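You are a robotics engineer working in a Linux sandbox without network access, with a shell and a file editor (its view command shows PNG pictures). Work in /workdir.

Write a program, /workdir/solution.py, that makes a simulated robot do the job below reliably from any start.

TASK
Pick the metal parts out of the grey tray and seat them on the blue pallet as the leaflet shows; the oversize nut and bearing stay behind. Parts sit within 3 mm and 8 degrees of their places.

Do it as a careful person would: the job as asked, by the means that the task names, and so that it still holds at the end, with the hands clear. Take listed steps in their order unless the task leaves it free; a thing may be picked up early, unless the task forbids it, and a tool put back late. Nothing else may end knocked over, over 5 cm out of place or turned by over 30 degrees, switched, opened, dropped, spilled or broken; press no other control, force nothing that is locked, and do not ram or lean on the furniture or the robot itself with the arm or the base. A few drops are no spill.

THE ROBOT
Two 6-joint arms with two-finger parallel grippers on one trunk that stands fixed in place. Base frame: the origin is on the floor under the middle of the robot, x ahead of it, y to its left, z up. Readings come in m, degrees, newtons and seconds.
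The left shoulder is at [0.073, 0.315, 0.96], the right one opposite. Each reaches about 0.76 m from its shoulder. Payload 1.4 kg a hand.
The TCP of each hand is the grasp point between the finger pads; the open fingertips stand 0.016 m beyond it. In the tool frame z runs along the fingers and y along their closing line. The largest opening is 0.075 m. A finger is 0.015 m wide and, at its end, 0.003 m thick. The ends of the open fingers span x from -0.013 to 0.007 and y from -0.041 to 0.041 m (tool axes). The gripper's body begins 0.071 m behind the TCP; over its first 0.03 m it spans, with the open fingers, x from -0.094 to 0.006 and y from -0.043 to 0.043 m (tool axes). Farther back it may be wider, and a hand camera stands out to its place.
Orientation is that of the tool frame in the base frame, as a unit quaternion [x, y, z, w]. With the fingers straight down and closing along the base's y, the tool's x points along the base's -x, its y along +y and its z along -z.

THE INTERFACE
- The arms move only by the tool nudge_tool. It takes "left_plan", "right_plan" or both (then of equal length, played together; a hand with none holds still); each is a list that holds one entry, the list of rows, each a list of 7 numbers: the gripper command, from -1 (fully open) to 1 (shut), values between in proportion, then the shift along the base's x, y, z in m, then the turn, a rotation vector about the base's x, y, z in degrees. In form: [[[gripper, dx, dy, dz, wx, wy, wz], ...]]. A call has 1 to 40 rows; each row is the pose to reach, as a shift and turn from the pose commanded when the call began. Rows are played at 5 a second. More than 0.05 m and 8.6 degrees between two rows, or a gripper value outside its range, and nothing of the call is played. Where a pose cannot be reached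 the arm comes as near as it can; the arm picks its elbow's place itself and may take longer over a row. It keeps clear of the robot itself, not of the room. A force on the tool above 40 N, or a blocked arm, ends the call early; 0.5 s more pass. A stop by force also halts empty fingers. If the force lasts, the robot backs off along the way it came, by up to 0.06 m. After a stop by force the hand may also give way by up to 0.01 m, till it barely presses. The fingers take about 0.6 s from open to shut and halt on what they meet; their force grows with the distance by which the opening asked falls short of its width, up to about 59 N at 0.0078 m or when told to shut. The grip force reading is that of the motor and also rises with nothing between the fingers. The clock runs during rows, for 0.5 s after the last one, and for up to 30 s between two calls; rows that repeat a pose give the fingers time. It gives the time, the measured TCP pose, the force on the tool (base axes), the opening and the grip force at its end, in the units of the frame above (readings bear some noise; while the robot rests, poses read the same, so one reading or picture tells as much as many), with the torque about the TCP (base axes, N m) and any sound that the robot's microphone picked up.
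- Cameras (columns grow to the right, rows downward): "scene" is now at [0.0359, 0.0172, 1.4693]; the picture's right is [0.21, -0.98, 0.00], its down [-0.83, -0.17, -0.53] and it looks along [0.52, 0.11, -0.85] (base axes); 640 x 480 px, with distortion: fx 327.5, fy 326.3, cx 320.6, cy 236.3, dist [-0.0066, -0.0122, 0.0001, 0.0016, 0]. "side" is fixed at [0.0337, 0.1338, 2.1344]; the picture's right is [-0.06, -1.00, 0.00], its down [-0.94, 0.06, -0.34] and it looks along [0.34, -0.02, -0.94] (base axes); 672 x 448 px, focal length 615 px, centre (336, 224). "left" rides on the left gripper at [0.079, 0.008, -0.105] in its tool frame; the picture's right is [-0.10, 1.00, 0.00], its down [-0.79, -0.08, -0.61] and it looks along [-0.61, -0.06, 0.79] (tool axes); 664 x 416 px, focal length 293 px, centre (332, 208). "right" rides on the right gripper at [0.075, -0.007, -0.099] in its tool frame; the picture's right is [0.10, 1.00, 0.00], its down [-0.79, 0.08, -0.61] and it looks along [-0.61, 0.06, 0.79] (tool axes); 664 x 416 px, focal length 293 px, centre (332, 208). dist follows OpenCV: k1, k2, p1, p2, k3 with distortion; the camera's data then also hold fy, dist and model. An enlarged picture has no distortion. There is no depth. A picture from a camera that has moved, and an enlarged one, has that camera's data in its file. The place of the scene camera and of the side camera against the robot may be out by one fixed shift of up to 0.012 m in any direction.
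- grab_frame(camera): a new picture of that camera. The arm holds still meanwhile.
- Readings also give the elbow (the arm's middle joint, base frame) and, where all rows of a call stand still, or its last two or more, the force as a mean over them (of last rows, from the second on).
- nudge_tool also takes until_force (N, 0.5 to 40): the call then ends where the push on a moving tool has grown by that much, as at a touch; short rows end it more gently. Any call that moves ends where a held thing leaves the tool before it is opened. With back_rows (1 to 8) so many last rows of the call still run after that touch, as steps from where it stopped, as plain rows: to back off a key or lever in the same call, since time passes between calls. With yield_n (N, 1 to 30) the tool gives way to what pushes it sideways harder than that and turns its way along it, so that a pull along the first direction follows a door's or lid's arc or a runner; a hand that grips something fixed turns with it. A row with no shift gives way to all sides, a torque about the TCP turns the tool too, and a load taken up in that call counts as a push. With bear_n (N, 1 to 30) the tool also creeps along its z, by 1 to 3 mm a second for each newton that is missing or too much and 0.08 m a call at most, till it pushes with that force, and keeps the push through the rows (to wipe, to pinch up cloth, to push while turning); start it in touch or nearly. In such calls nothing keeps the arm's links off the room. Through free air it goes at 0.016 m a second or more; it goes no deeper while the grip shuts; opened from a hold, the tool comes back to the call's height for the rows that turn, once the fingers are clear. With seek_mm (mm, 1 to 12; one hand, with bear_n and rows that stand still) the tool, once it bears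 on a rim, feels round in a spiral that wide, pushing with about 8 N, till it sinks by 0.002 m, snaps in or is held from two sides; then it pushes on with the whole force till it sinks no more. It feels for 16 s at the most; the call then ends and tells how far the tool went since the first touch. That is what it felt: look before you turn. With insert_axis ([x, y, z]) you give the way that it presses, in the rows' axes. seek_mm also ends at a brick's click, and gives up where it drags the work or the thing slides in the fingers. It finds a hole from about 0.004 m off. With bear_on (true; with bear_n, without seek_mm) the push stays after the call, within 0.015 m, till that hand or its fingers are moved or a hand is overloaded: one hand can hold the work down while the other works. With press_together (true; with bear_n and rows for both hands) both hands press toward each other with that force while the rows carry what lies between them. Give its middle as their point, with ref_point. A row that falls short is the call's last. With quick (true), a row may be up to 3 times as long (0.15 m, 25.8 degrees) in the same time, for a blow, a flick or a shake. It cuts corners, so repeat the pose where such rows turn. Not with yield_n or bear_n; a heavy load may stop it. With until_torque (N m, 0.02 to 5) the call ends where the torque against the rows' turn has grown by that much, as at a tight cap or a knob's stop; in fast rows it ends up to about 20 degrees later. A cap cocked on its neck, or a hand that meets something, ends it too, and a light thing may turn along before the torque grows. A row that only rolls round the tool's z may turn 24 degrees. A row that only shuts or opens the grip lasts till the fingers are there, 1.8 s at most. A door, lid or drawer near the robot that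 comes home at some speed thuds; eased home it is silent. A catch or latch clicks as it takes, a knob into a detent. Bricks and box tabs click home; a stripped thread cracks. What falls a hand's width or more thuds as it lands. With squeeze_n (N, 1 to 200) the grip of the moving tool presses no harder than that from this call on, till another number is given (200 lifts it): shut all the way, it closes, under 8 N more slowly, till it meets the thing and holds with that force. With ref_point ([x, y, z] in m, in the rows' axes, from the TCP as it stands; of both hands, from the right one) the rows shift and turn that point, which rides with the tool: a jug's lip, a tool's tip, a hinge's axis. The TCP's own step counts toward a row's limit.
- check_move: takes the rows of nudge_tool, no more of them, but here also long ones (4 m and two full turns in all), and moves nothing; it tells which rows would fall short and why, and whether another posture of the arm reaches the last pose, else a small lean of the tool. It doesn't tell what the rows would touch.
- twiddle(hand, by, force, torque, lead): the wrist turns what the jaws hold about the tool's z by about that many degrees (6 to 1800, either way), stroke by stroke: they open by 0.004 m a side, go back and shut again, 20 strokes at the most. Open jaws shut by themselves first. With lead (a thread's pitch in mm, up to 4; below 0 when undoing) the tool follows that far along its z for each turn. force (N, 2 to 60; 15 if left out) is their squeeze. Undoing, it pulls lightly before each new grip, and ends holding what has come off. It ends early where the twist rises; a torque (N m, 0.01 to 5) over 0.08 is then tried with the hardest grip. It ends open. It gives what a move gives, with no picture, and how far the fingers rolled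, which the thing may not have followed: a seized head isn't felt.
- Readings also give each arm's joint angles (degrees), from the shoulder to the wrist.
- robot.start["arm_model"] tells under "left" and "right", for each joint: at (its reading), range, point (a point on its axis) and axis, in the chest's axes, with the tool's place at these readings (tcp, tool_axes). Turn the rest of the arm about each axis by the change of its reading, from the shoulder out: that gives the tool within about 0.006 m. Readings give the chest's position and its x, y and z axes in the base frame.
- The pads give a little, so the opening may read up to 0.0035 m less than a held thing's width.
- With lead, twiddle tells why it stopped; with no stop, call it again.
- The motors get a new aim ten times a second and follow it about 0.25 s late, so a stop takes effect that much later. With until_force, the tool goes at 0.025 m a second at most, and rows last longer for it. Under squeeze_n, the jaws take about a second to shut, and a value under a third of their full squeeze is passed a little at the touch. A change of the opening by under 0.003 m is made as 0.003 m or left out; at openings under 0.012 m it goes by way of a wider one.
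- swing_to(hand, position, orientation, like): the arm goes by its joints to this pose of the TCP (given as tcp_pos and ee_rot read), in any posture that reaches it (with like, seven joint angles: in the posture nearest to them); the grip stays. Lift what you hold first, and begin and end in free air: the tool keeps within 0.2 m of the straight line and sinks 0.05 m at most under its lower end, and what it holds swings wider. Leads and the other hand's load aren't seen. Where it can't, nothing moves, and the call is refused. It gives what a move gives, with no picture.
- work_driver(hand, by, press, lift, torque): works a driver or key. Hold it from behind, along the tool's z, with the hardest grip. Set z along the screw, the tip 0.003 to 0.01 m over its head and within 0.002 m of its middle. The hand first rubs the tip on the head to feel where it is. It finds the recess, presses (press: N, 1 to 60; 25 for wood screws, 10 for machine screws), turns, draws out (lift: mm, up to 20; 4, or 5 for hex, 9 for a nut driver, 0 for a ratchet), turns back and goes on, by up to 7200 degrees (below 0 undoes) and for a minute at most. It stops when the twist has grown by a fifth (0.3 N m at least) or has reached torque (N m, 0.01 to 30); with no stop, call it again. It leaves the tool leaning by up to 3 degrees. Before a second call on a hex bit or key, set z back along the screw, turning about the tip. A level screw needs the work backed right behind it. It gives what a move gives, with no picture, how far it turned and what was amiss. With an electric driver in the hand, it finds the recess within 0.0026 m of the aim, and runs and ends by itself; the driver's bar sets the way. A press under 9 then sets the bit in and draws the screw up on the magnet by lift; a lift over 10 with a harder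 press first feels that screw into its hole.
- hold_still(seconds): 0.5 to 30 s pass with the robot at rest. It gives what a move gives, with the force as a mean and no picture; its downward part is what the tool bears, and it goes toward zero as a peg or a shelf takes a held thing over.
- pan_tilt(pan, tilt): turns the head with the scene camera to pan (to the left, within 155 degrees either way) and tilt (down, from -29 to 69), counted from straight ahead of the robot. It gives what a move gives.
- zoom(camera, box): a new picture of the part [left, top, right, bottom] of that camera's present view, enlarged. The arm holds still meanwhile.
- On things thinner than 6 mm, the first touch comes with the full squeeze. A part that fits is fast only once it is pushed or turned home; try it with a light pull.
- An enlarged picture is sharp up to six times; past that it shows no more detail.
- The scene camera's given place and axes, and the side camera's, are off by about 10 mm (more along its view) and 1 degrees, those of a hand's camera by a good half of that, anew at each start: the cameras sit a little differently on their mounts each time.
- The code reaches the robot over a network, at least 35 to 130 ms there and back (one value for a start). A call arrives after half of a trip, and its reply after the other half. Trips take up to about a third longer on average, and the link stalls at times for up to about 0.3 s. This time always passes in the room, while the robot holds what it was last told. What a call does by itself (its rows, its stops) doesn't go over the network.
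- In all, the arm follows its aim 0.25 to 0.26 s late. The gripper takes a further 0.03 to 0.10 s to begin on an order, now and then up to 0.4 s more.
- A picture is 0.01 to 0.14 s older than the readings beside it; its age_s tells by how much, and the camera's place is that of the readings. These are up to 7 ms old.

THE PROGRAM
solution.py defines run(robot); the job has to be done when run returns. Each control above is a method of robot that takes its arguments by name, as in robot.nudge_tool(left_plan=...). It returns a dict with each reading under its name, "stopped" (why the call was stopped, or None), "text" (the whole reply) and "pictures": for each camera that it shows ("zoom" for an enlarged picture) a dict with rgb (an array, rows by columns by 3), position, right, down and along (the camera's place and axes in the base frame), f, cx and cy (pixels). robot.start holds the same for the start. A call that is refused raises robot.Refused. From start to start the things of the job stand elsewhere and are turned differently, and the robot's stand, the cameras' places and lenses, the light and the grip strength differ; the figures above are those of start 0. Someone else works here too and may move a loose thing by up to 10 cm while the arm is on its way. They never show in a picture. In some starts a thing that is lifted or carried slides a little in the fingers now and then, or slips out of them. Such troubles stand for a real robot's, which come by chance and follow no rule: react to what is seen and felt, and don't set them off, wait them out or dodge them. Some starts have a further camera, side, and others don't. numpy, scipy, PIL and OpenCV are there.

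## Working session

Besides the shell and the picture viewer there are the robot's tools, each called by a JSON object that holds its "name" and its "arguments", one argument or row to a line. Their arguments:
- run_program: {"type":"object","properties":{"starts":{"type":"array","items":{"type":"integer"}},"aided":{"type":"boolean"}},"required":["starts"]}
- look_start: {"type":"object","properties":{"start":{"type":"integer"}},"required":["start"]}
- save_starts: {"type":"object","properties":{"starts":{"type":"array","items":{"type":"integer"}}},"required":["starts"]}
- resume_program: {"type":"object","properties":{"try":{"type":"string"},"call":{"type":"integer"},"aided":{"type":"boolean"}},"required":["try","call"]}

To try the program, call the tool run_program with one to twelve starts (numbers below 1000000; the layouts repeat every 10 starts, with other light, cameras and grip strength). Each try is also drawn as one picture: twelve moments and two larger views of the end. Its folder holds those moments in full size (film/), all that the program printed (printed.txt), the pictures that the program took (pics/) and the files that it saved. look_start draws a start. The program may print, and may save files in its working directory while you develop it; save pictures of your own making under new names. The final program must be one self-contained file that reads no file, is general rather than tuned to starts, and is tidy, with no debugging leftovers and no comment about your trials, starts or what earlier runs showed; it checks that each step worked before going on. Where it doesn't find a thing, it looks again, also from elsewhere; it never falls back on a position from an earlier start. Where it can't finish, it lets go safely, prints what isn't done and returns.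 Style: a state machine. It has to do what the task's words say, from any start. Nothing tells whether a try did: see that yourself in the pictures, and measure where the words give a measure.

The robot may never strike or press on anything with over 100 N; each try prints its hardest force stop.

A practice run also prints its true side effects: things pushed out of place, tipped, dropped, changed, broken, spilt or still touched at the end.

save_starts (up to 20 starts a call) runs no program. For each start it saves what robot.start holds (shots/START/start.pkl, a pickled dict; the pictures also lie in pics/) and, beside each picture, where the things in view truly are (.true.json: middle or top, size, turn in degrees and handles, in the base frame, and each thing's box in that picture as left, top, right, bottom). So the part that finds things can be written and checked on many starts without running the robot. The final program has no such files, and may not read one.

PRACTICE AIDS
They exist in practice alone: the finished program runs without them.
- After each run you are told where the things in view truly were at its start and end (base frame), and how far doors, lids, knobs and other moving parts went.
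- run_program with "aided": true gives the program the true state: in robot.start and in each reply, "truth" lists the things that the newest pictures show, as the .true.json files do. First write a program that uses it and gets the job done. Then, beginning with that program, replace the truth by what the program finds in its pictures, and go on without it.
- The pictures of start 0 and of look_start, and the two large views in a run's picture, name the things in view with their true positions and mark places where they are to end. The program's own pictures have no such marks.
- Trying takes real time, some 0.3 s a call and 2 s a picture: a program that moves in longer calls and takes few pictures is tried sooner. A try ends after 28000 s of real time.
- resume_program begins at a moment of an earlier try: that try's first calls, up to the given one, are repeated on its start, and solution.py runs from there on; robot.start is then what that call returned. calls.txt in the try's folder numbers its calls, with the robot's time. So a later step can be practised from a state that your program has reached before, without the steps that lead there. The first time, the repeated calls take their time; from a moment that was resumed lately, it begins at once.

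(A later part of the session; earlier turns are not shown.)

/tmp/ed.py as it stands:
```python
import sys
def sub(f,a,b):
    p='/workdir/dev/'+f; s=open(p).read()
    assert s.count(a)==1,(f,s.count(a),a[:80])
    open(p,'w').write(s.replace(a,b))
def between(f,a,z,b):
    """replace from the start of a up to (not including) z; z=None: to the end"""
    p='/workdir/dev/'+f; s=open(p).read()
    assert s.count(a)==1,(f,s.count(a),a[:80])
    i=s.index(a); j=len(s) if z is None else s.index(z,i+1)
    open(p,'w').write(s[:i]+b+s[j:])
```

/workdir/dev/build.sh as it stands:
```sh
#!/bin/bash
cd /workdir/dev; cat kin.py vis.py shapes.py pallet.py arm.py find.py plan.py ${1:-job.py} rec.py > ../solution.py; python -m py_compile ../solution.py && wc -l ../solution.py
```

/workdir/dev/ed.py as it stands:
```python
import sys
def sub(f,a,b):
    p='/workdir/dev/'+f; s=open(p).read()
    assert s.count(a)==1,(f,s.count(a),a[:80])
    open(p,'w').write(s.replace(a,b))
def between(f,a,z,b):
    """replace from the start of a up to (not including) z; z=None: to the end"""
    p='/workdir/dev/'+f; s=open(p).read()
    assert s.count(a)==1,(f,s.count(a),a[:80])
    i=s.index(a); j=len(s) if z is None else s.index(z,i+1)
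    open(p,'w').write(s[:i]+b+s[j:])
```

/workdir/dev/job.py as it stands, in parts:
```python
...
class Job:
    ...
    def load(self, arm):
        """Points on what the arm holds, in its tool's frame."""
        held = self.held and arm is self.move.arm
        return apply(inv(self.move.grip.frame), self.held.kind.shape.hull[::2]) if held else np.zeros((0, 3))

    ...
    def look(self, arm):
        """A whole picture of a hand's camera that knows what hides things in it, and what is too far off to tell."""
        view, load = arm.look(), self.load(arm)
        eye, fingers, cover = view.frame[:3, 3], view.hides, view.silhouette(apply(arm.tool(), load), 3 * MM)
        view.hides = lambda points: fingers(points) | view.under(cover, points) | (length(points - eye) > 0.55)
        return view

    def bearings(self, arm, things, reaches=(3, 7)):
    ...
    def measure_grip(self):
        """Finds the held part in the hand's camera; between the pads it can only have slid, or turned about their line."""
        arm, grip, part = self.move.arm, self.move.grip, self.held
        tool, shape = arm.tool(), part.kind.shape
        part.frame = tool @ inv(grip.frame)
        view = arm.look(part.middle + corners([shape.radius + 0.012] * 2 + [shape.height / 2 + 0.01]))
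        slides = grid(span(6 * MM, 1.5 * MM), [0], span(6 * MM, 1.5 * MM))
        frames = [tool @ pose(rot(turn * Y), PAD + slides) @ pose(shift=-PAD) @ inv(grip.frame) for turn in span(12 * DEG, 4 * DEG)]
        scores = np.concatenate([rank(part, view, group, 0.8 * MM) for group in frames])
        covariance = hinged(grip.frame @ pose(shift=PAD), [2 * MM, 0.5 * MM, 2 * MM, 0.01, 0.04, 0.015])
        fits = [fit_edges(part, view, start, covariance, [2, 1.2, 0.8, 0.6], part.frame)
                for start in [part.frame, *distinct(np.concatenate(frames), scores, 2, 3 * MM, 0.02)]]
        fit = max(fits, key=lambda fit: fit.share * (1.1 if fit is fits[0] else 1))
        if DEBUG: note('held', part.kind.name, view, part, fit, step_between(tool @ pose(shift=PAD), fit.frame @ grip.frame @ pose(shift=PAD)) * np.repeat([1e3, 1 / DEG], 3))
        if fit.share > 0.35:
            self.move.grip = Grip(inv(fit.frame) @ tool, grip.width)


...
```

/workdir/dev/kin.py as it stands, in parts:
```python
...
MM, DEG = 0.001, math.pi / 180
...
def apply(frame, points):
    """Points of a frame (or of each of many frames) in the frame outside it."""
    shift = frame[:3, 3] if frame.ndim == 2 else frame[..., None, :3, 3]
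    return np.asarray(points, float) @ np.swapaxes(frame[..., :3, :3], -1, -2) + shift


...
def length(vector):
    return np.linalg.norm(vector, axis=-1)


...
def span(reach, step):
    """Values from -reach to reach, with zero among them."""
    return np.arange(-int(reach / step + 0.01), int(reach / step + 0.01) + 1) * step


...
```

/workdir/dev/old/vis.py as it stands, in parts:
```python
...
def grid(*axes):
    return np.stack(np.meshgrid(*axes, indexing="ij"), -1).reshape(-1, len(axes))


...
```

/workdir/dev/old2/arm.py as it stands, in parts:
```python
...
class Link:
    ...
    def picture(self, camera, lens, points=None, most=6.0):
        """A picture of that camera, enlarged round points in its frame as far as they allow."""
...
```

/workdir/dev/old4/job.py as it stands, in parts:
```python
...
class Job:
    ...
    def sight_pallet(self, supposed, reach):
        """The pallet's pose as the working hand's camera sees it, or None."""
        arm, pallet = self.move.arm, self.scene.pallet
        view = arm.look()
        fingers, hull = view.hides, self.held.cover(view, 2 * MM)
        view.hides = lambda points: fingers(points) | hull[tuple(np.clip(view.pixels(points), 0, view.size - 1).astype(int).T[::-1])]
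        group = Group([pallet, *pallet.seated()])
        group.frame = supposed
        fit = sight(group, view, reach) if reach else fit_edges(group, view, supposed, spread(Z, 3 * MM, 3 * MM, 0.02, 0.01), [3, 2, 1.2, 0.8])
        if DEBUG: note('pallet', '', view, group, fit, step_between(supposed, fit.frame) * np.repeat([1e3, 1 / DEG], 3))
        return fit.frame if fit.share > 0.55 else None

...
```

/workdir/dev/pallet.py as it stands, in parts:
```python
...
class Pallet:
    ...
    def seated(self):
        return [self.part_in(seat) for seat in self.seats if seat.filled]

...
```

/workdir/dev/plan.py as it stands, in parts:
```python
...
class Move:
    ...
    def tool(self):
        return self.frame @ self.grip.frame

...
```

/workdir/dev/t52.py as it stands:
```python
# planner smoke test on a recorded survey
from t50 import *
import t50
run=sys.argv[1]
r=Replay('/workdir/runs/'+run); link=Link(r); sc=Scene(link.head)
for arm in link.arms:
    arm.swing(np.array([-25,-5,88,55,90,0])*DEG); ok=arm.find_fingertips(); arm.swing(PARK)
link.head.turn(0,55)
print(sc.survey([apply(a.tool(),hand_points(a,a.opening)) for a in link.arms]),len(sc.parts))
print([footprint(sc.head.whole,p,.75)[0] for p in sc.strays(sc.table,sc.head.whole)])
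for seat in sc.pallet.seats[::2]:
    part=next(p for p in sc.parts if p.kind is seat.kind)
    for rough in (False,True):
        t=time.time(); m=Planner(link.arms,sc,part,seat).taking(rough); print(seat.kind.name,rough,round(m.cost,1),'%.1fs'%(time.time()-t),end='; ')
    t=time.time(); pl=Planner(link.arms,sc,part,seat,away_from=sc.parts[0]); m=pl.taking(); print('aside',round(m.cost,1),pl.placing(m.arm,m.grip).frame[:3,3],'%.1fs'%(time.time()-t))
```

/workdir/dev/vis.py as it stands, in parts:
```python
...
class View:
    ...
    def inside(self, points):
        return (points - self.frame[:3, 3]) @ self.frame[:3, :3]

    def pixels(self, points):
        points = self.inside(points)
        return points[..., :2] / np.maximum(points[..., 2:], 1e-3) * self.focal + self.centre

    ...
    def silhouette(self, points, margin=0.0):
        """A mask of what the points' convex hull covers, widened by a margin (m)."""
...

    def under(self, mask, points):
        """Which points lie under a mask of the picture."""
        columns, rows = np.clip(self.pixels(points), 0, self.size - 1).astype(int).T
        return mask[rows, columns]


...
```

View /tmp/a.jpg

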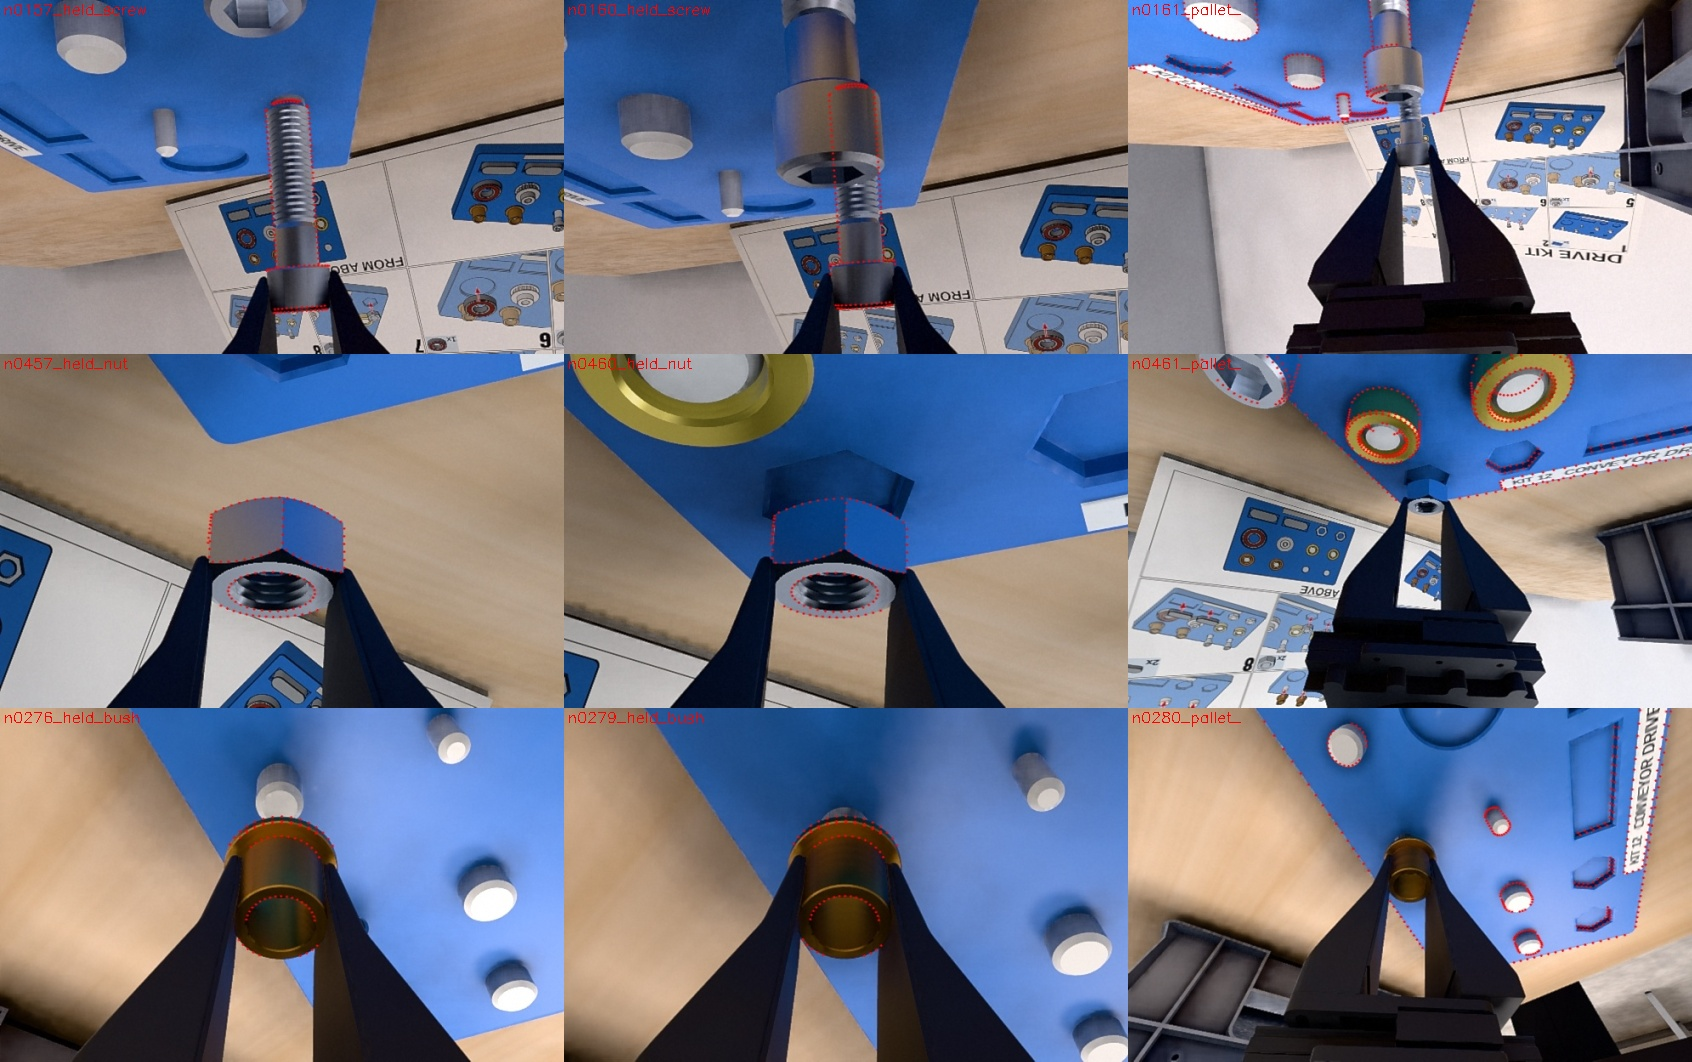

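```bash
cd /workdir/dev && export OMP_NUM_THREADS=1 && cat > /tmp/e10.py <<'EOF'
from ed import *
sub('vis.py','''    def under(self, mask, points):
        """Which points lie under a mask of the picture."""
        columns, rows = np.clip(self.pixels(points), 0, self.size - 1).astype(int).T
        return mask[rows, columns]
''','''    def hide(self, mask, beyond=math.inf):
        """From now on, what lies under this mask of the picture, or beyond this distance, counts as hidden too."""
        earlier = self.hides

        def hides(points):
            columns, rows = np.clip(self.pixels(points), 0, self.size - 1).astype(int).T
            return earlier(points) | mask[rows, columns] | (length(points - self.frame[:3, 3]) > beyond)

        self.hides = hides
''')
sub('job.py','''        view, load = arm.look(), self.load(arm)
        eye, fingers, cover = view.frame[:3, 3], view.hides, view.silhouette(apply(arm.tool(), load), 3 * MM)
        view.hides = lambda points: fingers(points) | view.under(cover, points) | (length(points - eye) > 0.55)
        return view
''','''        view = arm.look()
        view.hide(view.silhouette(apply(arm.tool(), self.load(arm)), 3 * MM), beyond=0.55)
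        return view
''')
sub('job.py','''        slides = grid(span(6 * MM''','''        for other in self.scene.pallet.seated():
            if 0 < view.inside(other.middle)[2] < view.inside(part.middle)[2]:
                view.hide(other.cover(view, 2 * MM))
        slides = grid(span(6 * MM''')
EOF
PYTHONPATH=. python /tmp/e10.py; grep -n "\.under(" *.py | grep -v '^t[0-9]'; ./build.sh; python t52.py 024_start53 | tail -3
```

```text
2190 ../solution.py
pulley False 1.8 0.7s; pulley True 0.0 0.5s; aside 4.4 [0.456 0.088 0.82 ] 0.7s
nut False 2.6 0.6s; nut True 2.3 0.6s; aside 5.9 [ 0.552 -0.224  0.756] 0.6s
key False 7.3 1.0s; key True 1.5 0.6s; aside 7.3 [ 0.288 -0.224  0.756] 0.9s
```

{"name": "run_program", "arguments": {
  "starts": [68,69,70,71,72,73,74,75,76,77,78,79],
  "aided": true
}}

```text
start 68: the program ran to its end; ended at 1155 s after 641 calls; force stops 1, the hardest at 40 N; side effects: none; picture: runs/027_start68/film.png
truly, at the start (base frame, m): kit pallet middle [0.459, -0.278, 0.761], turned 152.0 degrees; cap screw middle [0.448, 0.31, 0.812], turned 9.0 degrees; cap screw middle [0.447, 0.084, 0.812], turned -14.0 degrees; bronze bush middle [0.523, 0.324, 0.817], turned -89.0 degrees; bronze bush middle [0.451, 0.159, 0.817], turned -89.0 degrees; shaft collar middle [0.524, 0.064, 0.811], turned 111.0 degrees; shaft collar middle [0.381, 0.195, 0.811], turned -14.0 degrees; toothed pulley middle [0.444, 0.231, 0.817], turned -89.0 degrees; ball bearing middle [0.374, 0.26, 0.811], turned -89.0 degrees; steel nut middle [0.529, 0.194, 0.811], turned -75.0 degrees; steel nut middle [0.367, 0.324, 0.811], turned -48.0 degrees; parallel key middle [0.518, 0.254, 0.81], turned -27.0 degrees; parallel key middle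 [0.378, 0.071, 0.81], turned 15.0 degrees; oversize nut middle [0.367, 0.136, 0.813], turned -69.0 degrees; oversize bearing middle [0.515, 0.13, 0.811], turned -89.0 degrees; grey picking tray middle [0.443, 0.195, 0.799], turned 1.0 degrees
truly, at the end (base frame, m): kit pallet middle [0.459, -0.278, 0.761], turned 152.0 degrees; cap screw middle [0.519, -0.371, 0.775], turned 72.0 degrees; cap screw middle [0.469, -0.345, 0.775], turned 66.0 degrees; bronze bush middle [0.353, -0.283, 0.777], turned -143.0 degrees; bronze bush middle [0.407, -0.312, 0.777], turned -112.0 degrees; shaft collar middle [0.494, -0.297, 0.772], turned -174.0 degrees; shaft collar middle [0.544, -0.323, 0.772], turned -28.0 degrees; toothed pulley middle [0.436, -0.267, 0.778], turned -134.0 degrees; ball bearing middle [0.377, -0.237, 0.767], turned -33.0 degrees; steel nut middle [0.525, -0.252, 0.766], turned -28.0 degrees; steel nut middle [0.571, -0.276, 0.766], turned 32.0 degrees; parallel key middle [0.407, -0.19, 0.767], turned -28.0 degrees; parallel key middle [0.468, -0.223, 0.767], turned -28.0 degrees; oversize nut middle [0.367, 0.136, 0.813], turned -69.0 degrees; grey picking tray middle [0.443, 0.195, 0.799], turned 1.0 degrees
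All twelve parts are seated.
real 1643 cpu 239

start 69: the program ran to its end; ended at 1448 s after 775 calls; force stops 0; side effects: none; picture: runs/027_start69/film.png
truly, at the start (base frame, m): kit pallet middle [0.432, -0.32, 0.761], turned 145.0 degrees; cap screw middle [0.43, 0.218, 0.812], turned 6.0 degrees; cap screw middle [0.417, -0.008, 0.812], turned -17.0 degrees; bronze bush middle [0.505, 0.228, 0.817], turned -92.0 degrees; bronze bush middle [0.425, 0.067, 0.817], turned -92.0 degrees; shaft collar middle [0.493, -0.032, 0.811], turned 108.0 degrees; shaft collar middle [0.357, 0.106, 0.811], turned -17.0 degrees; toothed pulley middle [0.422, 0.139, 0.817], turned -92.0 degrees; ball bearing middle [0.353, 0.172, 0.811], turned -92.0 degrees; steel nut middle [0.504, 0.098, 0.811], turned -78.0 degrees; steel nut middle [0.35, 0.236, 0.811], turned -51.0 degrees; parallel key middle [0.497, 0.158, 0.81], turned -30.0 degrees; parallel key middle [0.348, -0.018, 0.81], turned 12.0 degrees; oversize nut middle [0.34, 0.048, 0.813], turned -72.0 degrees; oversize bearing middle [0.488, 0.034, 0.811], turned -92.0 degrees; grey picking tray middle [0.418, 0.103, 0.799], turned -2.0 degrees
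truly, at the end (base frame, m): kit pallet middle [0.372, -0.337, 0.761], turned 141.0 degrees; cap screw middle [0.413, -0.439, 0.775], turned 92.0 degrees; cap screw middle [0.334, -0.441, 0.748], turned -120.0 degrees; bronze bush middle [0.266, -0.321, 0.777], turned 18.0 degrees; bronze bush middle [0.315, -0.36, 0.777], turned -64.0 degrees; shaft collar middle [0.403, -0.362, 0.772], turned -26.0 degrees; shaft collar middle [0.447, -0.398, 0.772], turned -70.0 degrees; toothed pulley middle [0.352, -0.321, 0.778], turned -147.0 degrees; ball bearing middle [0.299, -0.281, 0.767], turned 70.0 degrees; steel nut middle [0.483, -0.357, 0.766], turned -99.0 degrees; steel nut middle [0.442, -0.324, 0.766], turned 21.0 degrees; parallel key middle [0.338, -0.241, 0.767], turned -39.0 degrees; parallel key middle [0.392, -0.283, 0.767], turned -39.0 degrees
Trying once more: screw
Not seated: screw
real 1859 cpu 331

start 70: the program ran to its end; ended at 1120 s after 585 calls; force stops 0; side effects: none; picture: runs/027_start70/film.png
truly, at the start (base frame, m): kit pallet middle [0.513, -0.117, 0.761], turned -43.0 degrees; cap screw middle [0.521, 0.417, 0.812], turned 16.0 degrees; cap screw middle [0.548, 0.193, 0.812], turned -7.0 degrees; bronze bush middle [0.594, 0.44, 0.817], turned -82.0 degrees; bronze bush middle [0.543, 0.267, 0.817], turned -82.0 degrees; shaft collar middle [0.627, 0.182, 0.811], turned 118.0 degrees; shaft collar middle [0.468, 0.294, 0.811], turned -7.0 degrees; toothed pulley middle [0.527, 0.338, 0.817], turned -82.0 degrees; ball bearing middle [0.454, 0.358, 0.811], turned -82.0 degrees; steel nut middle [0.615, 0.312, 0.811], turned -68.0 degrees; steel nut middle [0.439, 0.421, 0.811], turned -41.0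 degrees; parallel key middle [0.597, 0.37, 0.81], turned -20.0 degrees; parallel key middle [0.481, 0.17, 0.81], turned 22.0 degrees; oversize nut middle [0.462, 0.234, 0.813], turned -62.0 degrees; grey picking tray middle [0.53, 0.302, 0.799], turned 8.0 degrees
truly, at the end (base frame, m): kit pallet middle [0.513, -0.117, 0.761], turned -43.0 degrees; cap screw middle [0.52, -0.05, 0.775], turned 42.0 degrees; cap screw middle [0.48, -0.012, 0.775], turned 21.0 degrees; bronze bush middle [0.617, -0.14, 0.777], turned -161.0 degrees; bronze bush middle [0.571, -0.097, 0.777], turned 168.0 degrees; shaft collar middle [0.484, -0.089, 0.772], turned 143.0 degrees; shaft collar middle [0.443, -0.051, 0.772], turned 128.0 degrees; toothed pulley middle [0.532, -0.134, 0.778], turned 141.0 degrees; ball bearing middle [0.581, -0.179, 0.767], turned -59.0 degrees; steel nut middle [0.443, -0.125, 0.766], turned -103.0 degrees; steel nut middle [0.405, -0.089, 0.766], turned -163.0 degrees; parallel key middle [0.54, -0.217, 0.767], turned -44.0 degrees; parallel key middle [0.488, -0.168, 0.767], turned -43.0 degrees; oversize nut middle [0.462, 0.234, 0.813], turned -62.0 degrees; grey picking tray middle [0.53, 0.302, 0.799], turned 8.0 degrees
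All twelve parts are seated.
real 1579 cpu 227

start 71: the program ran to its end; ended at 1044 s after 552 calls; force stops 0; side effects: none; picture: runs/027_start71/film.png
truly, at the start (base frame, m): kit pallet middle [0.451, -0.28, 0.761], turned -18.0 degrees; cap screw middle [0.406, 0.221, 0.812], turned 15.0 degrees; cap screw middle [0.43, -0.003, 0.812], turned -7.0 degrees; bronze bush middle [0.479, 0.243, 0.817], turned -83.0 degrees; bronze bush middle [0.425, 0.072, 0.817], turned -83.0 degrees; shaft collar middle [0.509, -0.015, 0.811], turned 117.0 degrees; shaft collar middle [0.352, 0.099, 0.811], turned -8.0 degrees; toothed pulley middle [0.411, 0.142, 0.817], turned -83.0 degrees; ball bearing middle [0.338, 0.163, 0.811], turned -83.0 degrees; steel nut middle [0.499, 0.115, 0.811], turned -69.0 degrees; steel nut middle [0.324, 0.226, 0.811], turned -42.0 degrees; parallel key middle [0.481, 0.173, 0.81], turned -21.0 degrees; parallel key middle [0.363, -0.025, 0.81], turned 21.0 degrees; oversize nut middle [0.345, 0.039, 0.813], turned -63.0 degrees; leaflet middle [0.743, -0.211, 0.873], turned -83.0 degrees; oversize bearing middle [0.493, 0.05, 0.811], turned -83.0 degrees
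truly, at the end (base frame, m): kit pallet middle [0.451, -0.28, 0.761], turned -18.0 degrees; cap screw middle [0.376, -0.2, 0.775], turned 9.0 degrees; cap screw middle [0.43, -0.216, 0.775], turned -30.0 degrees; bronze bush middle [0.555, -0.257, 0.777], turned 149.0 degrees; bronze bush middle [0.496, -0.238, 0.777], turned -71.0 degrees; shaft collar middle [0.413, -0.268, 0.772], turned 66.0 degrees; shaft collar middle [0.359, -0.251, 0.772], turned -2.0 degrees; toothed pulley middle [0.476, -0.288, 0.778], turned -133.0 degrees; ball bearing middle [0.54, -0.306, 0.767], turned -95.0 degrees; steel nut middle [0.391, -0.318, 0.766], turned 162.0 degrees; steel nut middle [0.342, -0.302, 0.766], turned 41.0 degrees; parallel key middle [0.519, -0.358, 0.767], turned -18.0 degrees; parallel key middle [0.452, -0.338, 0.767], turned -18.0 degrees
All twelve parts are seated.
real 1519 cpu 224

start 72: the program ran to its end; ended at 1134 s after 593 calls; force stops 0; side effects: none; picture: runs/027_start72/film.png
truly, at the start (base frame, m): kit pallet middle [0.468, -0.264, 0.761], turned 64.0 degrees; cap screw middle [0.491, 0.262, 0.812], turned 9.0 degrees; cap screw middle [0.489, 0.036, 0.812], turned -14.0 degrees; bronze bush middle [0.566, 0.275, 0.817], turned -89.0 degrees; bronze bush middle [0.494, 0.111, 0.817], turned -89.0 degrees; shaft collar middle [0.567, 0.015, 0.811], turned 111.0 degrees; shaft collar middle [0.423, 0.146, 0.811], turned -14.0 degrees; toothed pulley middle [0.487, 0.183, 0.817], turned -89.0 degrees; ball bearing middle [0.417, 0.212, 0.811], turned -89.0 degrees; steel nut middle [0.571, 0.145, 0.811], turned -75.0 degrees; steel nut middle [0.41, 0.276, 0.811], turned -48.0 degrees; parallel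 key middle [0.561, 0.205, 0.81], turned -27.0 degrees; parallel key middle [0.421, 0.022, 0.81], turned 15.0 degrees; oversize nut middle [0.41, 0.088, 0.813], turned -69.0 degrees; oversize bearing middle [0.558, 0.081, 0.811], turned -89.0 degrees; grey picking tray middle [0.485, 0.147, 0.799], turned 1.0 degrees
truly, at the end (base frame, m): kit pallet middle [0.468, -0.264, 0.761], turned 64.0 degrees; cap screw middle [0.378, -0.327, 0.775], turned -45.0 degrees; cap screw middle [0.403, -0.276, 0.775], turned -67.0 degrees; bronze bush middle [0.46, -0.158, 0.777], turned -149.0 degrees; bronze bush middle [0.433, -0.213, 0.777], turned -119.0 degrees; shaft collar middle [0.45, -0.3, 0.772], turned 98.0 degrees; shaft collar middle [0.427, -0.35, 0.772], turned -112.0 degrees; toothed pulley middle [0.48, -0.24, 0.778], turned -173.0 degrees; ball bearing middle [0.507, -0.18, 0.767], turned 117.0 degrees; steel nut middle [0.498, -0.329, 0.766], turned -116.0 degrees; steel nut middle [0.475, -0.375, 0.766], turned -116.0 degrees; parallel key middle [0.555, -0.209, 0.767], turned 64.0 degrees; parallel key middle [0.525, -0.272, 0.767], turned 64.0 degrees
All twelve parts are seated.
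real 1599 cpu 252

start 73: the program ran to its end; ended at 932 s after 480 calls; force stops 0; side effects: none; picture: runs/027_start73/film.png
truly, at the start (base frame, m): kit pallet middle [0.433, -0.393, 0.761], turned 93.0 degrees; cap screw middle [0.474, 0.161, 0.812], turned 9.0 degrees; cap screw middle [0.472, -0.065, 0.812], turned -14.0 degrees; bronze bush middle [0.549, 0.174, 0.817], turned -90.0 degrees; bronze bush middle [0.477, 0.01, 0.817], turned -90.0 degrees; shaft collar middle [0.549, -0.086, 0.811], turned 110.0 degrees; shaft collar middle [0.406, 0.045, 0.811], turned -15.0 degrees; toothed pulley middle [0.47, 0.082, 0.817], turned -90.0 degrees; ball bearing middle [0.4, 0.111, 0.811], turned -90.0 degrees; steel nut middle [0.554, 0.044, 0.811], turned -76.0 degrees; steel nut middle [0.393, 0.175, 0.811], turned -49.0 degrees; parallel key middle [0.544, 0.104, 0.81], turned -28.0 degrees; parallel key middle [0.403, -0.079, 0.81], turned 14.0 degrees; oversize nut middle [0.393, -0.013, 0.813], turned -70.0 degrees; oversize bearing middle [0.541, -0.02, 0.811], turned -90.0 degrees; grey picking tray middle [0.468, 0.046, 0.799], turned 0.0 degrees
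truly, at the end (base frame, m): kit pallet middle [0.433, -0.393, 0.761], turned 93.0 degrees; cap screw middle [0.385, -0.492, 0.775], turned 75.0 degrees; cap screw middle [0.382, -0.435, 0.775], turned 23.0 degrees; bronze bush middle [0.374, -0.304, 0.777], turned 138.0 degrees; bronze bush middle [0.377, -0.366, 0.777], turned 109.0 degrees; shaft collar middle [0.435, -0.433, 0.772], turned -70.0 degrees; shaft collar middle [0.438, -0.489, 0.772], turned -84.0 degrees; toothed pulley middle [0.431, -0.367, 0.778], turned -148.0 degrees; ball bearing middle [0.426, -0.301, 0.767], turned -2.0 degrees; steel nut middle [0.492, -0.487, 0.766], turned -88.0 degrees; steel nut middle [0.49, -0.436, 0.766], turned -87.0 degrees; parallel key middle [0.482, -0.301, 0.767], turned -87.0 degrees; parallel key middle [0.486, -0.371, 0.767], turned -88.0 degrees
All twelve parts are seated.
real 1337 cpu 191

start 74: the program ran to its end; ended at 1133 s after 631 calls; force stops 0; side effects: none; picture: runs/027_start74/film.png
truly, at the start (base frame, m): kit pallet middle [0.517, -0.282, 0.761], turned 170.0 degrees; cap screw middle [0.533, 0.283, 0.812], turned 4.0 degrees; cap screw middle [0.513, 0.058, 0.812], turned -18.0 degrees; bronze bush middle [0.609, 0.29, 0.817], turned -94.0 degrees; bronze bush middle [0.523, 0.132, 0.817], turned -94.0 degrees; shaft collar middle [0.588, 0.031, 0.811], turned 106.0 degrees; shaft collar middle [0.456, 0.173, 0.811], turned -19.0 degrees; toothed pulley middle [0.522, 0.204, 0.817], turned -94.0 degrees; ball bearing middle [0.455, 0.239, 0.811], turned -94.0 degrees; steel nut middle [0.603, 0.16, 0.811], turned -80.0 degrees; steel nut middle [0.453, 0.303, 0.811], turned -53.0 degrees; parallel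 key middle [0.598, 0.221, 0.81], turned -32.0 degrees; parallel key middle [0.443, 0.049, 0.81], turned 10.0 degrees; oversize nut middle [0.438, 0.116, 0.813], turned -74.0 degrees; oversize bearing middle [0.585, 0.097, 0.811], turned -94.0 degrees; grey picking tray middle [0.518, 0.168, 0.799], turned -4.0 degrees
truly, at the end (base frame, m): kit pallet middle [0.517, -0.282, 0.761], turned 170.0 degrees; cap screw middle [0.603, -0.351, 0.775], turned 75.0 degrees; cap screw middle [0.548, -0.341, 0.775], turned 72.0 degrees; bronze bush middle [0.417, -0.32, 0.777], turned -155.0 degrees; bronze bush middle [0.478, -0.33, 0.777], turned -174.0 degrees; shaft collar middle [0.556, -0.288, 0.772], turned 160.0 degrees; shaft collar middle [0.612, -0.298, 0.772], turned -125.0 degrees; toothed pulley middle [0.491, -0.277, 0.778], turned -168.0 degrees; ball bearing middle [0.426, -0.268, 0.767], turned 163.0 degrees; steel nut middle [0.623, -0.245, 0.766], turned -130.0 degrees; steel nut middle [0.453, 0.303, 0.811], turned -53.0 degrees; parallel key middle [0.44, -0.214, 0.767], turned -10.0 degrees; parallel key middle [0.509, -0.226, 0.767], turned -10.0 degrees
Trying once more: nut
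Not seated: nut
real 1586 cpu 245

start 75: the program ran to its end; ended at 979 s after 548 calls; force stops 0; side effects: none; picture: runs/027_start75/film.png
truly, at the start (base frame, m): kit pallet middle [0.419, -0.241, 0.761], turned -160.0 degrees; cap screw middle [0.374, 0.344, 0.812], turned 10.0 degrees; cap screw middle [0.375, 0.118, 0.812], turned -13.0 degrees; bronze bush middle [0.448, 0.359, 0.817], turned -89.0 degrees; bronze bush middle [0.378, 0.193, 0.817], turned -89.0 degrees; shaft collar middle [0.452, 0.099, 0.811], turned 111.0 degrees; shaft collar middle [0.307, 0.228, 0.811], turned -14.0 degrees; toothed pulley middle [0.37, 0.265, 0.817], turned -89.0 degrees; ball bearing middle [0.3, 0.294, 0.811], turned -89.0 degrees; steel nut middle [0.455, 0.229, 0.811], turned -75.0 degrees; steel nut middle [0.292, 0.357, 0.811], turned -48.0 degrees; parallel key middle [0.444, 0.289, 0.81], turned -27.0 degrees; parallel key middle [0.306, 0.104, 0.81], turned 15.0 degrees; oversize nut middle [0.295, 0.169, 0.813], turned -69.0 degrees; grey picking tray middle [0.369, 0.229, 0.799], turned 1.0 degrees; oversize bearing middle [0.443, 0.165, 0.811], turned -89.0 degrees
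truly, at the end (base frame, m): kit pallet middle [0.419, -0.241, 0.761], turned -160.0 degrees; cap screw middle [0.529, -0.257, 0.775], turned 0.0 degrees; cap screw middle [0.476, -0.277, 0.775], turned -7.0 degrees; bronze bush middle [0.352, -0.323, 0.777], turned 158.0 degrees; bronze bush middle [0.411, -0.302, 0.777], turned -134.0 degrees; shaft collar middle [0.509, -0.208, 0.772], turned 17.0 degrees; shaft collar middle [0.457, -0.227, 0.772], turned -101.0 degrees; toothed pulley middle [0.395, -0.25, 0.778], turned -150.0 degrees; ball bearing middle [0.333, -0.275, 0.767], turned 126.0 degrees; steel nut middle [0.444, -0.174, 0.766], turned -160.0 degrees; steel nut middle [0.492, -0.155, 0.766], turned -159.0 degrees; parallel key middle [0.318, -0.221, 0.767], turned -159.0 degrees; parallel key middle [0.383, -0.196, 0.767], turned 20.0 degrees; grey picking tray middle [0.369, 0.229, 0.799], turned 1.0 degrees; oversize nut middle [0.295, 0.17, 0.813], turned -69.0 degrees
All twelve parts are seated.
real 1455 cpu 230

start 76: the program ran to its end; ended at 1191 s after 623 calls; force stops 0; side effects: none; picture: runs/027_start76/film.png
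truly, at the start (base frame, m): kit pallet middle [0.506, -0.187, 0.761], turned -23.0 degrees; cap screw middle [0.479, 0.346, 0.812], turned 15.0 degrees; cap screw middle [0.502, 0.122, 0.812], turned -8.0 degrees; bronze bush middle [0.553, 0.368, 0.817], turned -83.0 degrees; bronze bush middle [0.499, 0.196, 0.817], turned -83.0 degrees; shaft collar middle [0.581, 0.11, 0.811], turned 117.0 degrees; shaft collar middle [0.425, 0.224, 0.811], turned -8.0 degrees; toothed pulley middle [0.484, 0.267, 0.817], turned -83.0 degrees; ball bearing middle [0.411, 0.289, 0.811], turned -83.0 degrees; steel nut middle [0.572, 0.239, 0.811], turned -69.0 degrees; steel nut middle [0.397, 0.352, 0.811], turned -42.0 degrees; parallel key middle [0.555, 0.298, 0.81], turned -21.0 degrees; parallel key middle [0.435, 0.1, 0.81], turned 21.0 degrees; oversize nut middle [0.418, 0.165, 0.813], turned -63.0 degrees; grey picking tray middle [0.486, 0.231, 0.799], turned 7.0 degrees; oversize bearing middle [0.566, 0.174, 0.811], turned -83.0 degrees
truly, at the end (base frame, m): kit pallet middle [0.506, -0.187, 0.761], turned -23.0 degrees; cap screw middle [0.49, -0.122, 0.775], turned 123.0 degrees; cap screw middle [0.439, -0.1, 0.775], turned 11.0 degrees; bronze bush middle [0.612, -0.174, 0.777], turned -155.0 degrees; bronze bush middle [0.555, -0.15, 0.777], turned 19.0 degrees; shaft collar middle [0.418, -0.15, 0.772], turned 130.0 degrees; shaft collar middle [0.469, -0.172, 0.772], turned 97.0 degrees; toothed pulley middle [0.53, -0.198, 0.778], turned -19.0 degrees; ball bearing middle [0.592, -0.221, 0.767], turned 143.0 degrees; steel nut middle [0.395, -0.199, 0.766], turned -143.0 degrees; steel nut middle [0.443, -0.219, 0.766], turned 157.0 degrees;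 parallel key middle [0.567, -0.272, 0.767], turned -23.0 degrees; parallel key middle [0.503, -0.244, 0.767], turned -23.0 degrees
All twelve parts are seated.
real 1633 cpu 258

start 77: the program ran to its end; ended at 981 s after 523 calls; force stops 0; side effects: none; picture: runs/027_start77/film.png
truly, at the start (base frame, m): kit pallet middle [0.433, -0.335, 0.761], turned -11.0 degrees; cap screw middle [0.47, 0.166, 0.812], turned 6.0 degrees; cap screw middle [0.458, -0.06, 0.812], turned -16.0 degrees; bronze bush middle [0.546, 0.176, 0.817], turned -92.0 degrees; bronze bush middle [0.466, 0.015, 0.817], turned -92.0 degrees; shaft collar middle [0.535, -0.084, 0.811], turned 108.0 degrees; shaft collar middle [0.397, 0.053, 0.811], turned -17.0 degrees; toothed pulley middle [0.462, 0.087, 0.817], turned -92.0 degrees; ball bearing middle [0.393, 0.119, 0.811], turned -92.0 degrees; steel nut middle [0.545, 0.046, 0.811], turned -78.0 degrees; steel nut middle [0.39, 0.183, 0.811], turned -51.0 degrees; parallel key middle [0.537, 0.106, 0.81], turned -30.0 degrees; parallel key middle [0.389, -0.071, 0.81], turned 12.0 degrees; oversize nut middle [0.381, -0.004, 0.813], turned -72.0 degrees; oversize bearing middle [0.529, -0.017, 0.811], turned -92.0 degrees; grey picking tray middle [0.459, 0.051, 0.799], turned -2.0 degrees
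truly, at the end (base frame, m): kit pallet middle [0.433, -0.335, 0.761], turned -11.0 degrees; cap screw middle [0.349, -0.263, 0.775], turned -31.0 degrees; cap screw middle [0.404, -0.274, 0.775], turned -9.0 degrees; bronze bush middle [0.533, -0.3, 0.777], turned 167.0 degrees; bronze bush middle [0.472, -0.288, 0.777], turned 112.0 degrees; shaft collar middle [0.393, -0.327, 0.772], turned -75.0 degrees; shaft collar middle [0.338, -0.316, 0.772], turned 1.0 degrees; toothed pulley middle [0.458, -0.339, 0.778], turned -150.0 degrees; ball bearing middle [0.524, -0.35, 0.767], turned -88.0 degrees; steel nut middle [0.326, -0.369, 0.766], turned 170.0 degrees; steel nut middle [0.378, -0.379, 0.766], turned -131.0 degrees; parallel key middle [0.508, -0.405, 0.767], turned -12.0 degrees; parallel key middle [0.439, -0.391, 0.767], turned -11.0 degrees
All twelve parts are seated.
real 1436 cpu 217

start 78: the program ran to its end; ended at 1083 s after 582 calls; force stops 0; side effects: none; picture: runs/027_start78/film.png
truly, at the start (base frame, m): kit pallet middle [0.459, -0.278, 0.761], turned 152.0 degrees; cap screw middle [0.448, 0.31, 0.812], turned 9.0 degrees; cap screw middle [0.447, 0.084, 0.812], turned -14.0 degrees; bronze bush middle [0.523, 0.324, 0.817], turned -89.0 degrees; bronze bush middle [0.451, 0.159, 0.817], turned -89.0 degrees; shaft collar middle [0.524, 0.064, 0.811], turned 111.0 degrees; shaft collar middle [0.381, 0.195, 0.811], turned -14.0 degrees; toothed pulley middle [0.444, 0.231, 0.817], turned -89.0 degrees; ball bearing middle [0.374, 0.26, 0.811], turned -89.0 degrees; steel nut middle [0.529, 0.194, 0.811], turned -75.0 degrees; steel nut middle [0.367, 0.324, 0.811], turned -48.0 degrees; parallel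 key middle [0.518, 0.254, 0.81], turned -27.0 degrees; parallel key middle [0.378, 0.071, 0.81], turned 15.0 degrees; oversize nut middle [0.367, 0.136, 0.813], turned -69.0 degrees; grey picking tray middle [0.443, 0.195, 0.799], turned 1.0 degrees; oversize bearing middle [0.515, 0.13, 0.811], turned -89.0 degrees
truly, at the end (base frame, m): kit pallet middle [0.459, -0.278, 0.761], turned 152.0 degrees; cap screw middle [0.519, -0.371, 0.775], turned 87.0 degrees; cap screw middle [0.469, -0.345, 0.775], turned 66.0 degrees; bronze bush middle [0.352, -0.283, 0.777], turned 99.0 degrees; bronze bush middle [0.407, -0.312, 0.777], turned -129.0 degrees; shaft collar middle [0.494, -0.297, 0.772], turned -158.0 degrees; shaft collar middle [0.544, -0.323, 0.772], turned -47.0 degrees; toothed pulley middle [0.436, -0.266, 0.778], turned -47.0 degrees; ball bearing middle [0.377, -0.237, 0.767], turned -51.0 degrees; steel nut middle [0.524, -0.252, 0.766], turned 152.0 degrees; steel nut middle [0.571, -0.277, 0.766], turned -28.0 degrees; parallel key middle [0.406, -0.19, 0.767], turned -28.0 degrees; parallel key middle [0.468, -0.222, 0.767], turned -28.0 degrees; oversize nut middle [0.367, 0.136, 0.813], turned -69.0 degrees; grey picking tray middle [0.443, 0.195, 0.799], turned 1.0 degrees
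All twelve parts are seated.
real 1553 cpu 230

start 79: the program ran to its end; ended at 975 s after 534 calls; force stops 0; side effects: none; picture: runs/027_start79/film.png
truly, at the start (base frame, m): kit pallet middle [0.432, -0.32, 0.761], turned 145.0 degrees; cap screw middle [0.43, 0.218, 0.812], turned 6.0 degrees; cap screw middle [0.417, -0.008, 0.812], turned -17.0 degrees; bronze bush middle [0.505, 0.228, 0.817], turned -92.0 degrees; bronze bush middle [0.425, 0.067, 0.817], turned -92.0 degrees; shaft collar middle [0.493, -0.032, 0.811], turned 108.0 degrees; shaft collar middle [0.357, 0.106, 0.811], turned -17.0 degrees; toothed pulley middle [0.422, 0.139, 0.817], turned -92.0 degrees; ball bearing middle [0.353, 0.172, 0.811], turned -92.0 degrees; steel nut middle [0.504, 0.098, 0.811], turned -78.0 degrees; steel nut middle [0.35, 0.236, 0.811], turned -51.0 degrees; parallel key middle [0.497, 0.158, 0.81], turned -30.0 degrees; parallel key middle [0.348, -0.018, 0.81], turned 12.0 degrees; oversize nut middle [0.34, 0.048, 0.813], turned -72.0 degrees; oversize bearing middle [0.488, 0.034, 0.811], turned -92.0 degrees; grey picking tray middle [0.418, 0.103, 0.799], turned -2.0 degrees
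truly, at the end (base frame, m): kit pallet middle [0.432, -0.32, 0.761], turned 145.0 degrees; cap screw middle [0.434, -0.387, 0.775], turned 98.0 degrees; cap screw middle [0.48, -0.419, 0.775], turned -31.0 degrees; bronze bush middle [0.325, -0.312, 0.777], turned 161.0 degrees; bronze bush middle [0.376, -0.347, 0.777], turned -34.0 degrees; shaft collar middle [0.464, -0.343, 0.772], turned -37.0 degrees; shaft collar middle [0.51, -0.375, 0.772], turned -55.0 degrees; toothed pulley middle [0.411, -0.305, 0.778], turned -156.0 degrees; ball bearing middle [0.354, -0.269, 0.767], turned 73.0 degrees; steel nut middle [0.543, -0.331, 0.766], turned -95.0 degrees; steel nut middle [0.5, -0.302, 0.766], turned 25.0 degrees; parallel key middle [0.39, -0.225, 0.767], turned -34.0 degrees; parallel key middle [0.447, -0.264, 0.767], turned -34.0 degrees
All twelve parts are seated.
real 1432 cpu 212
```

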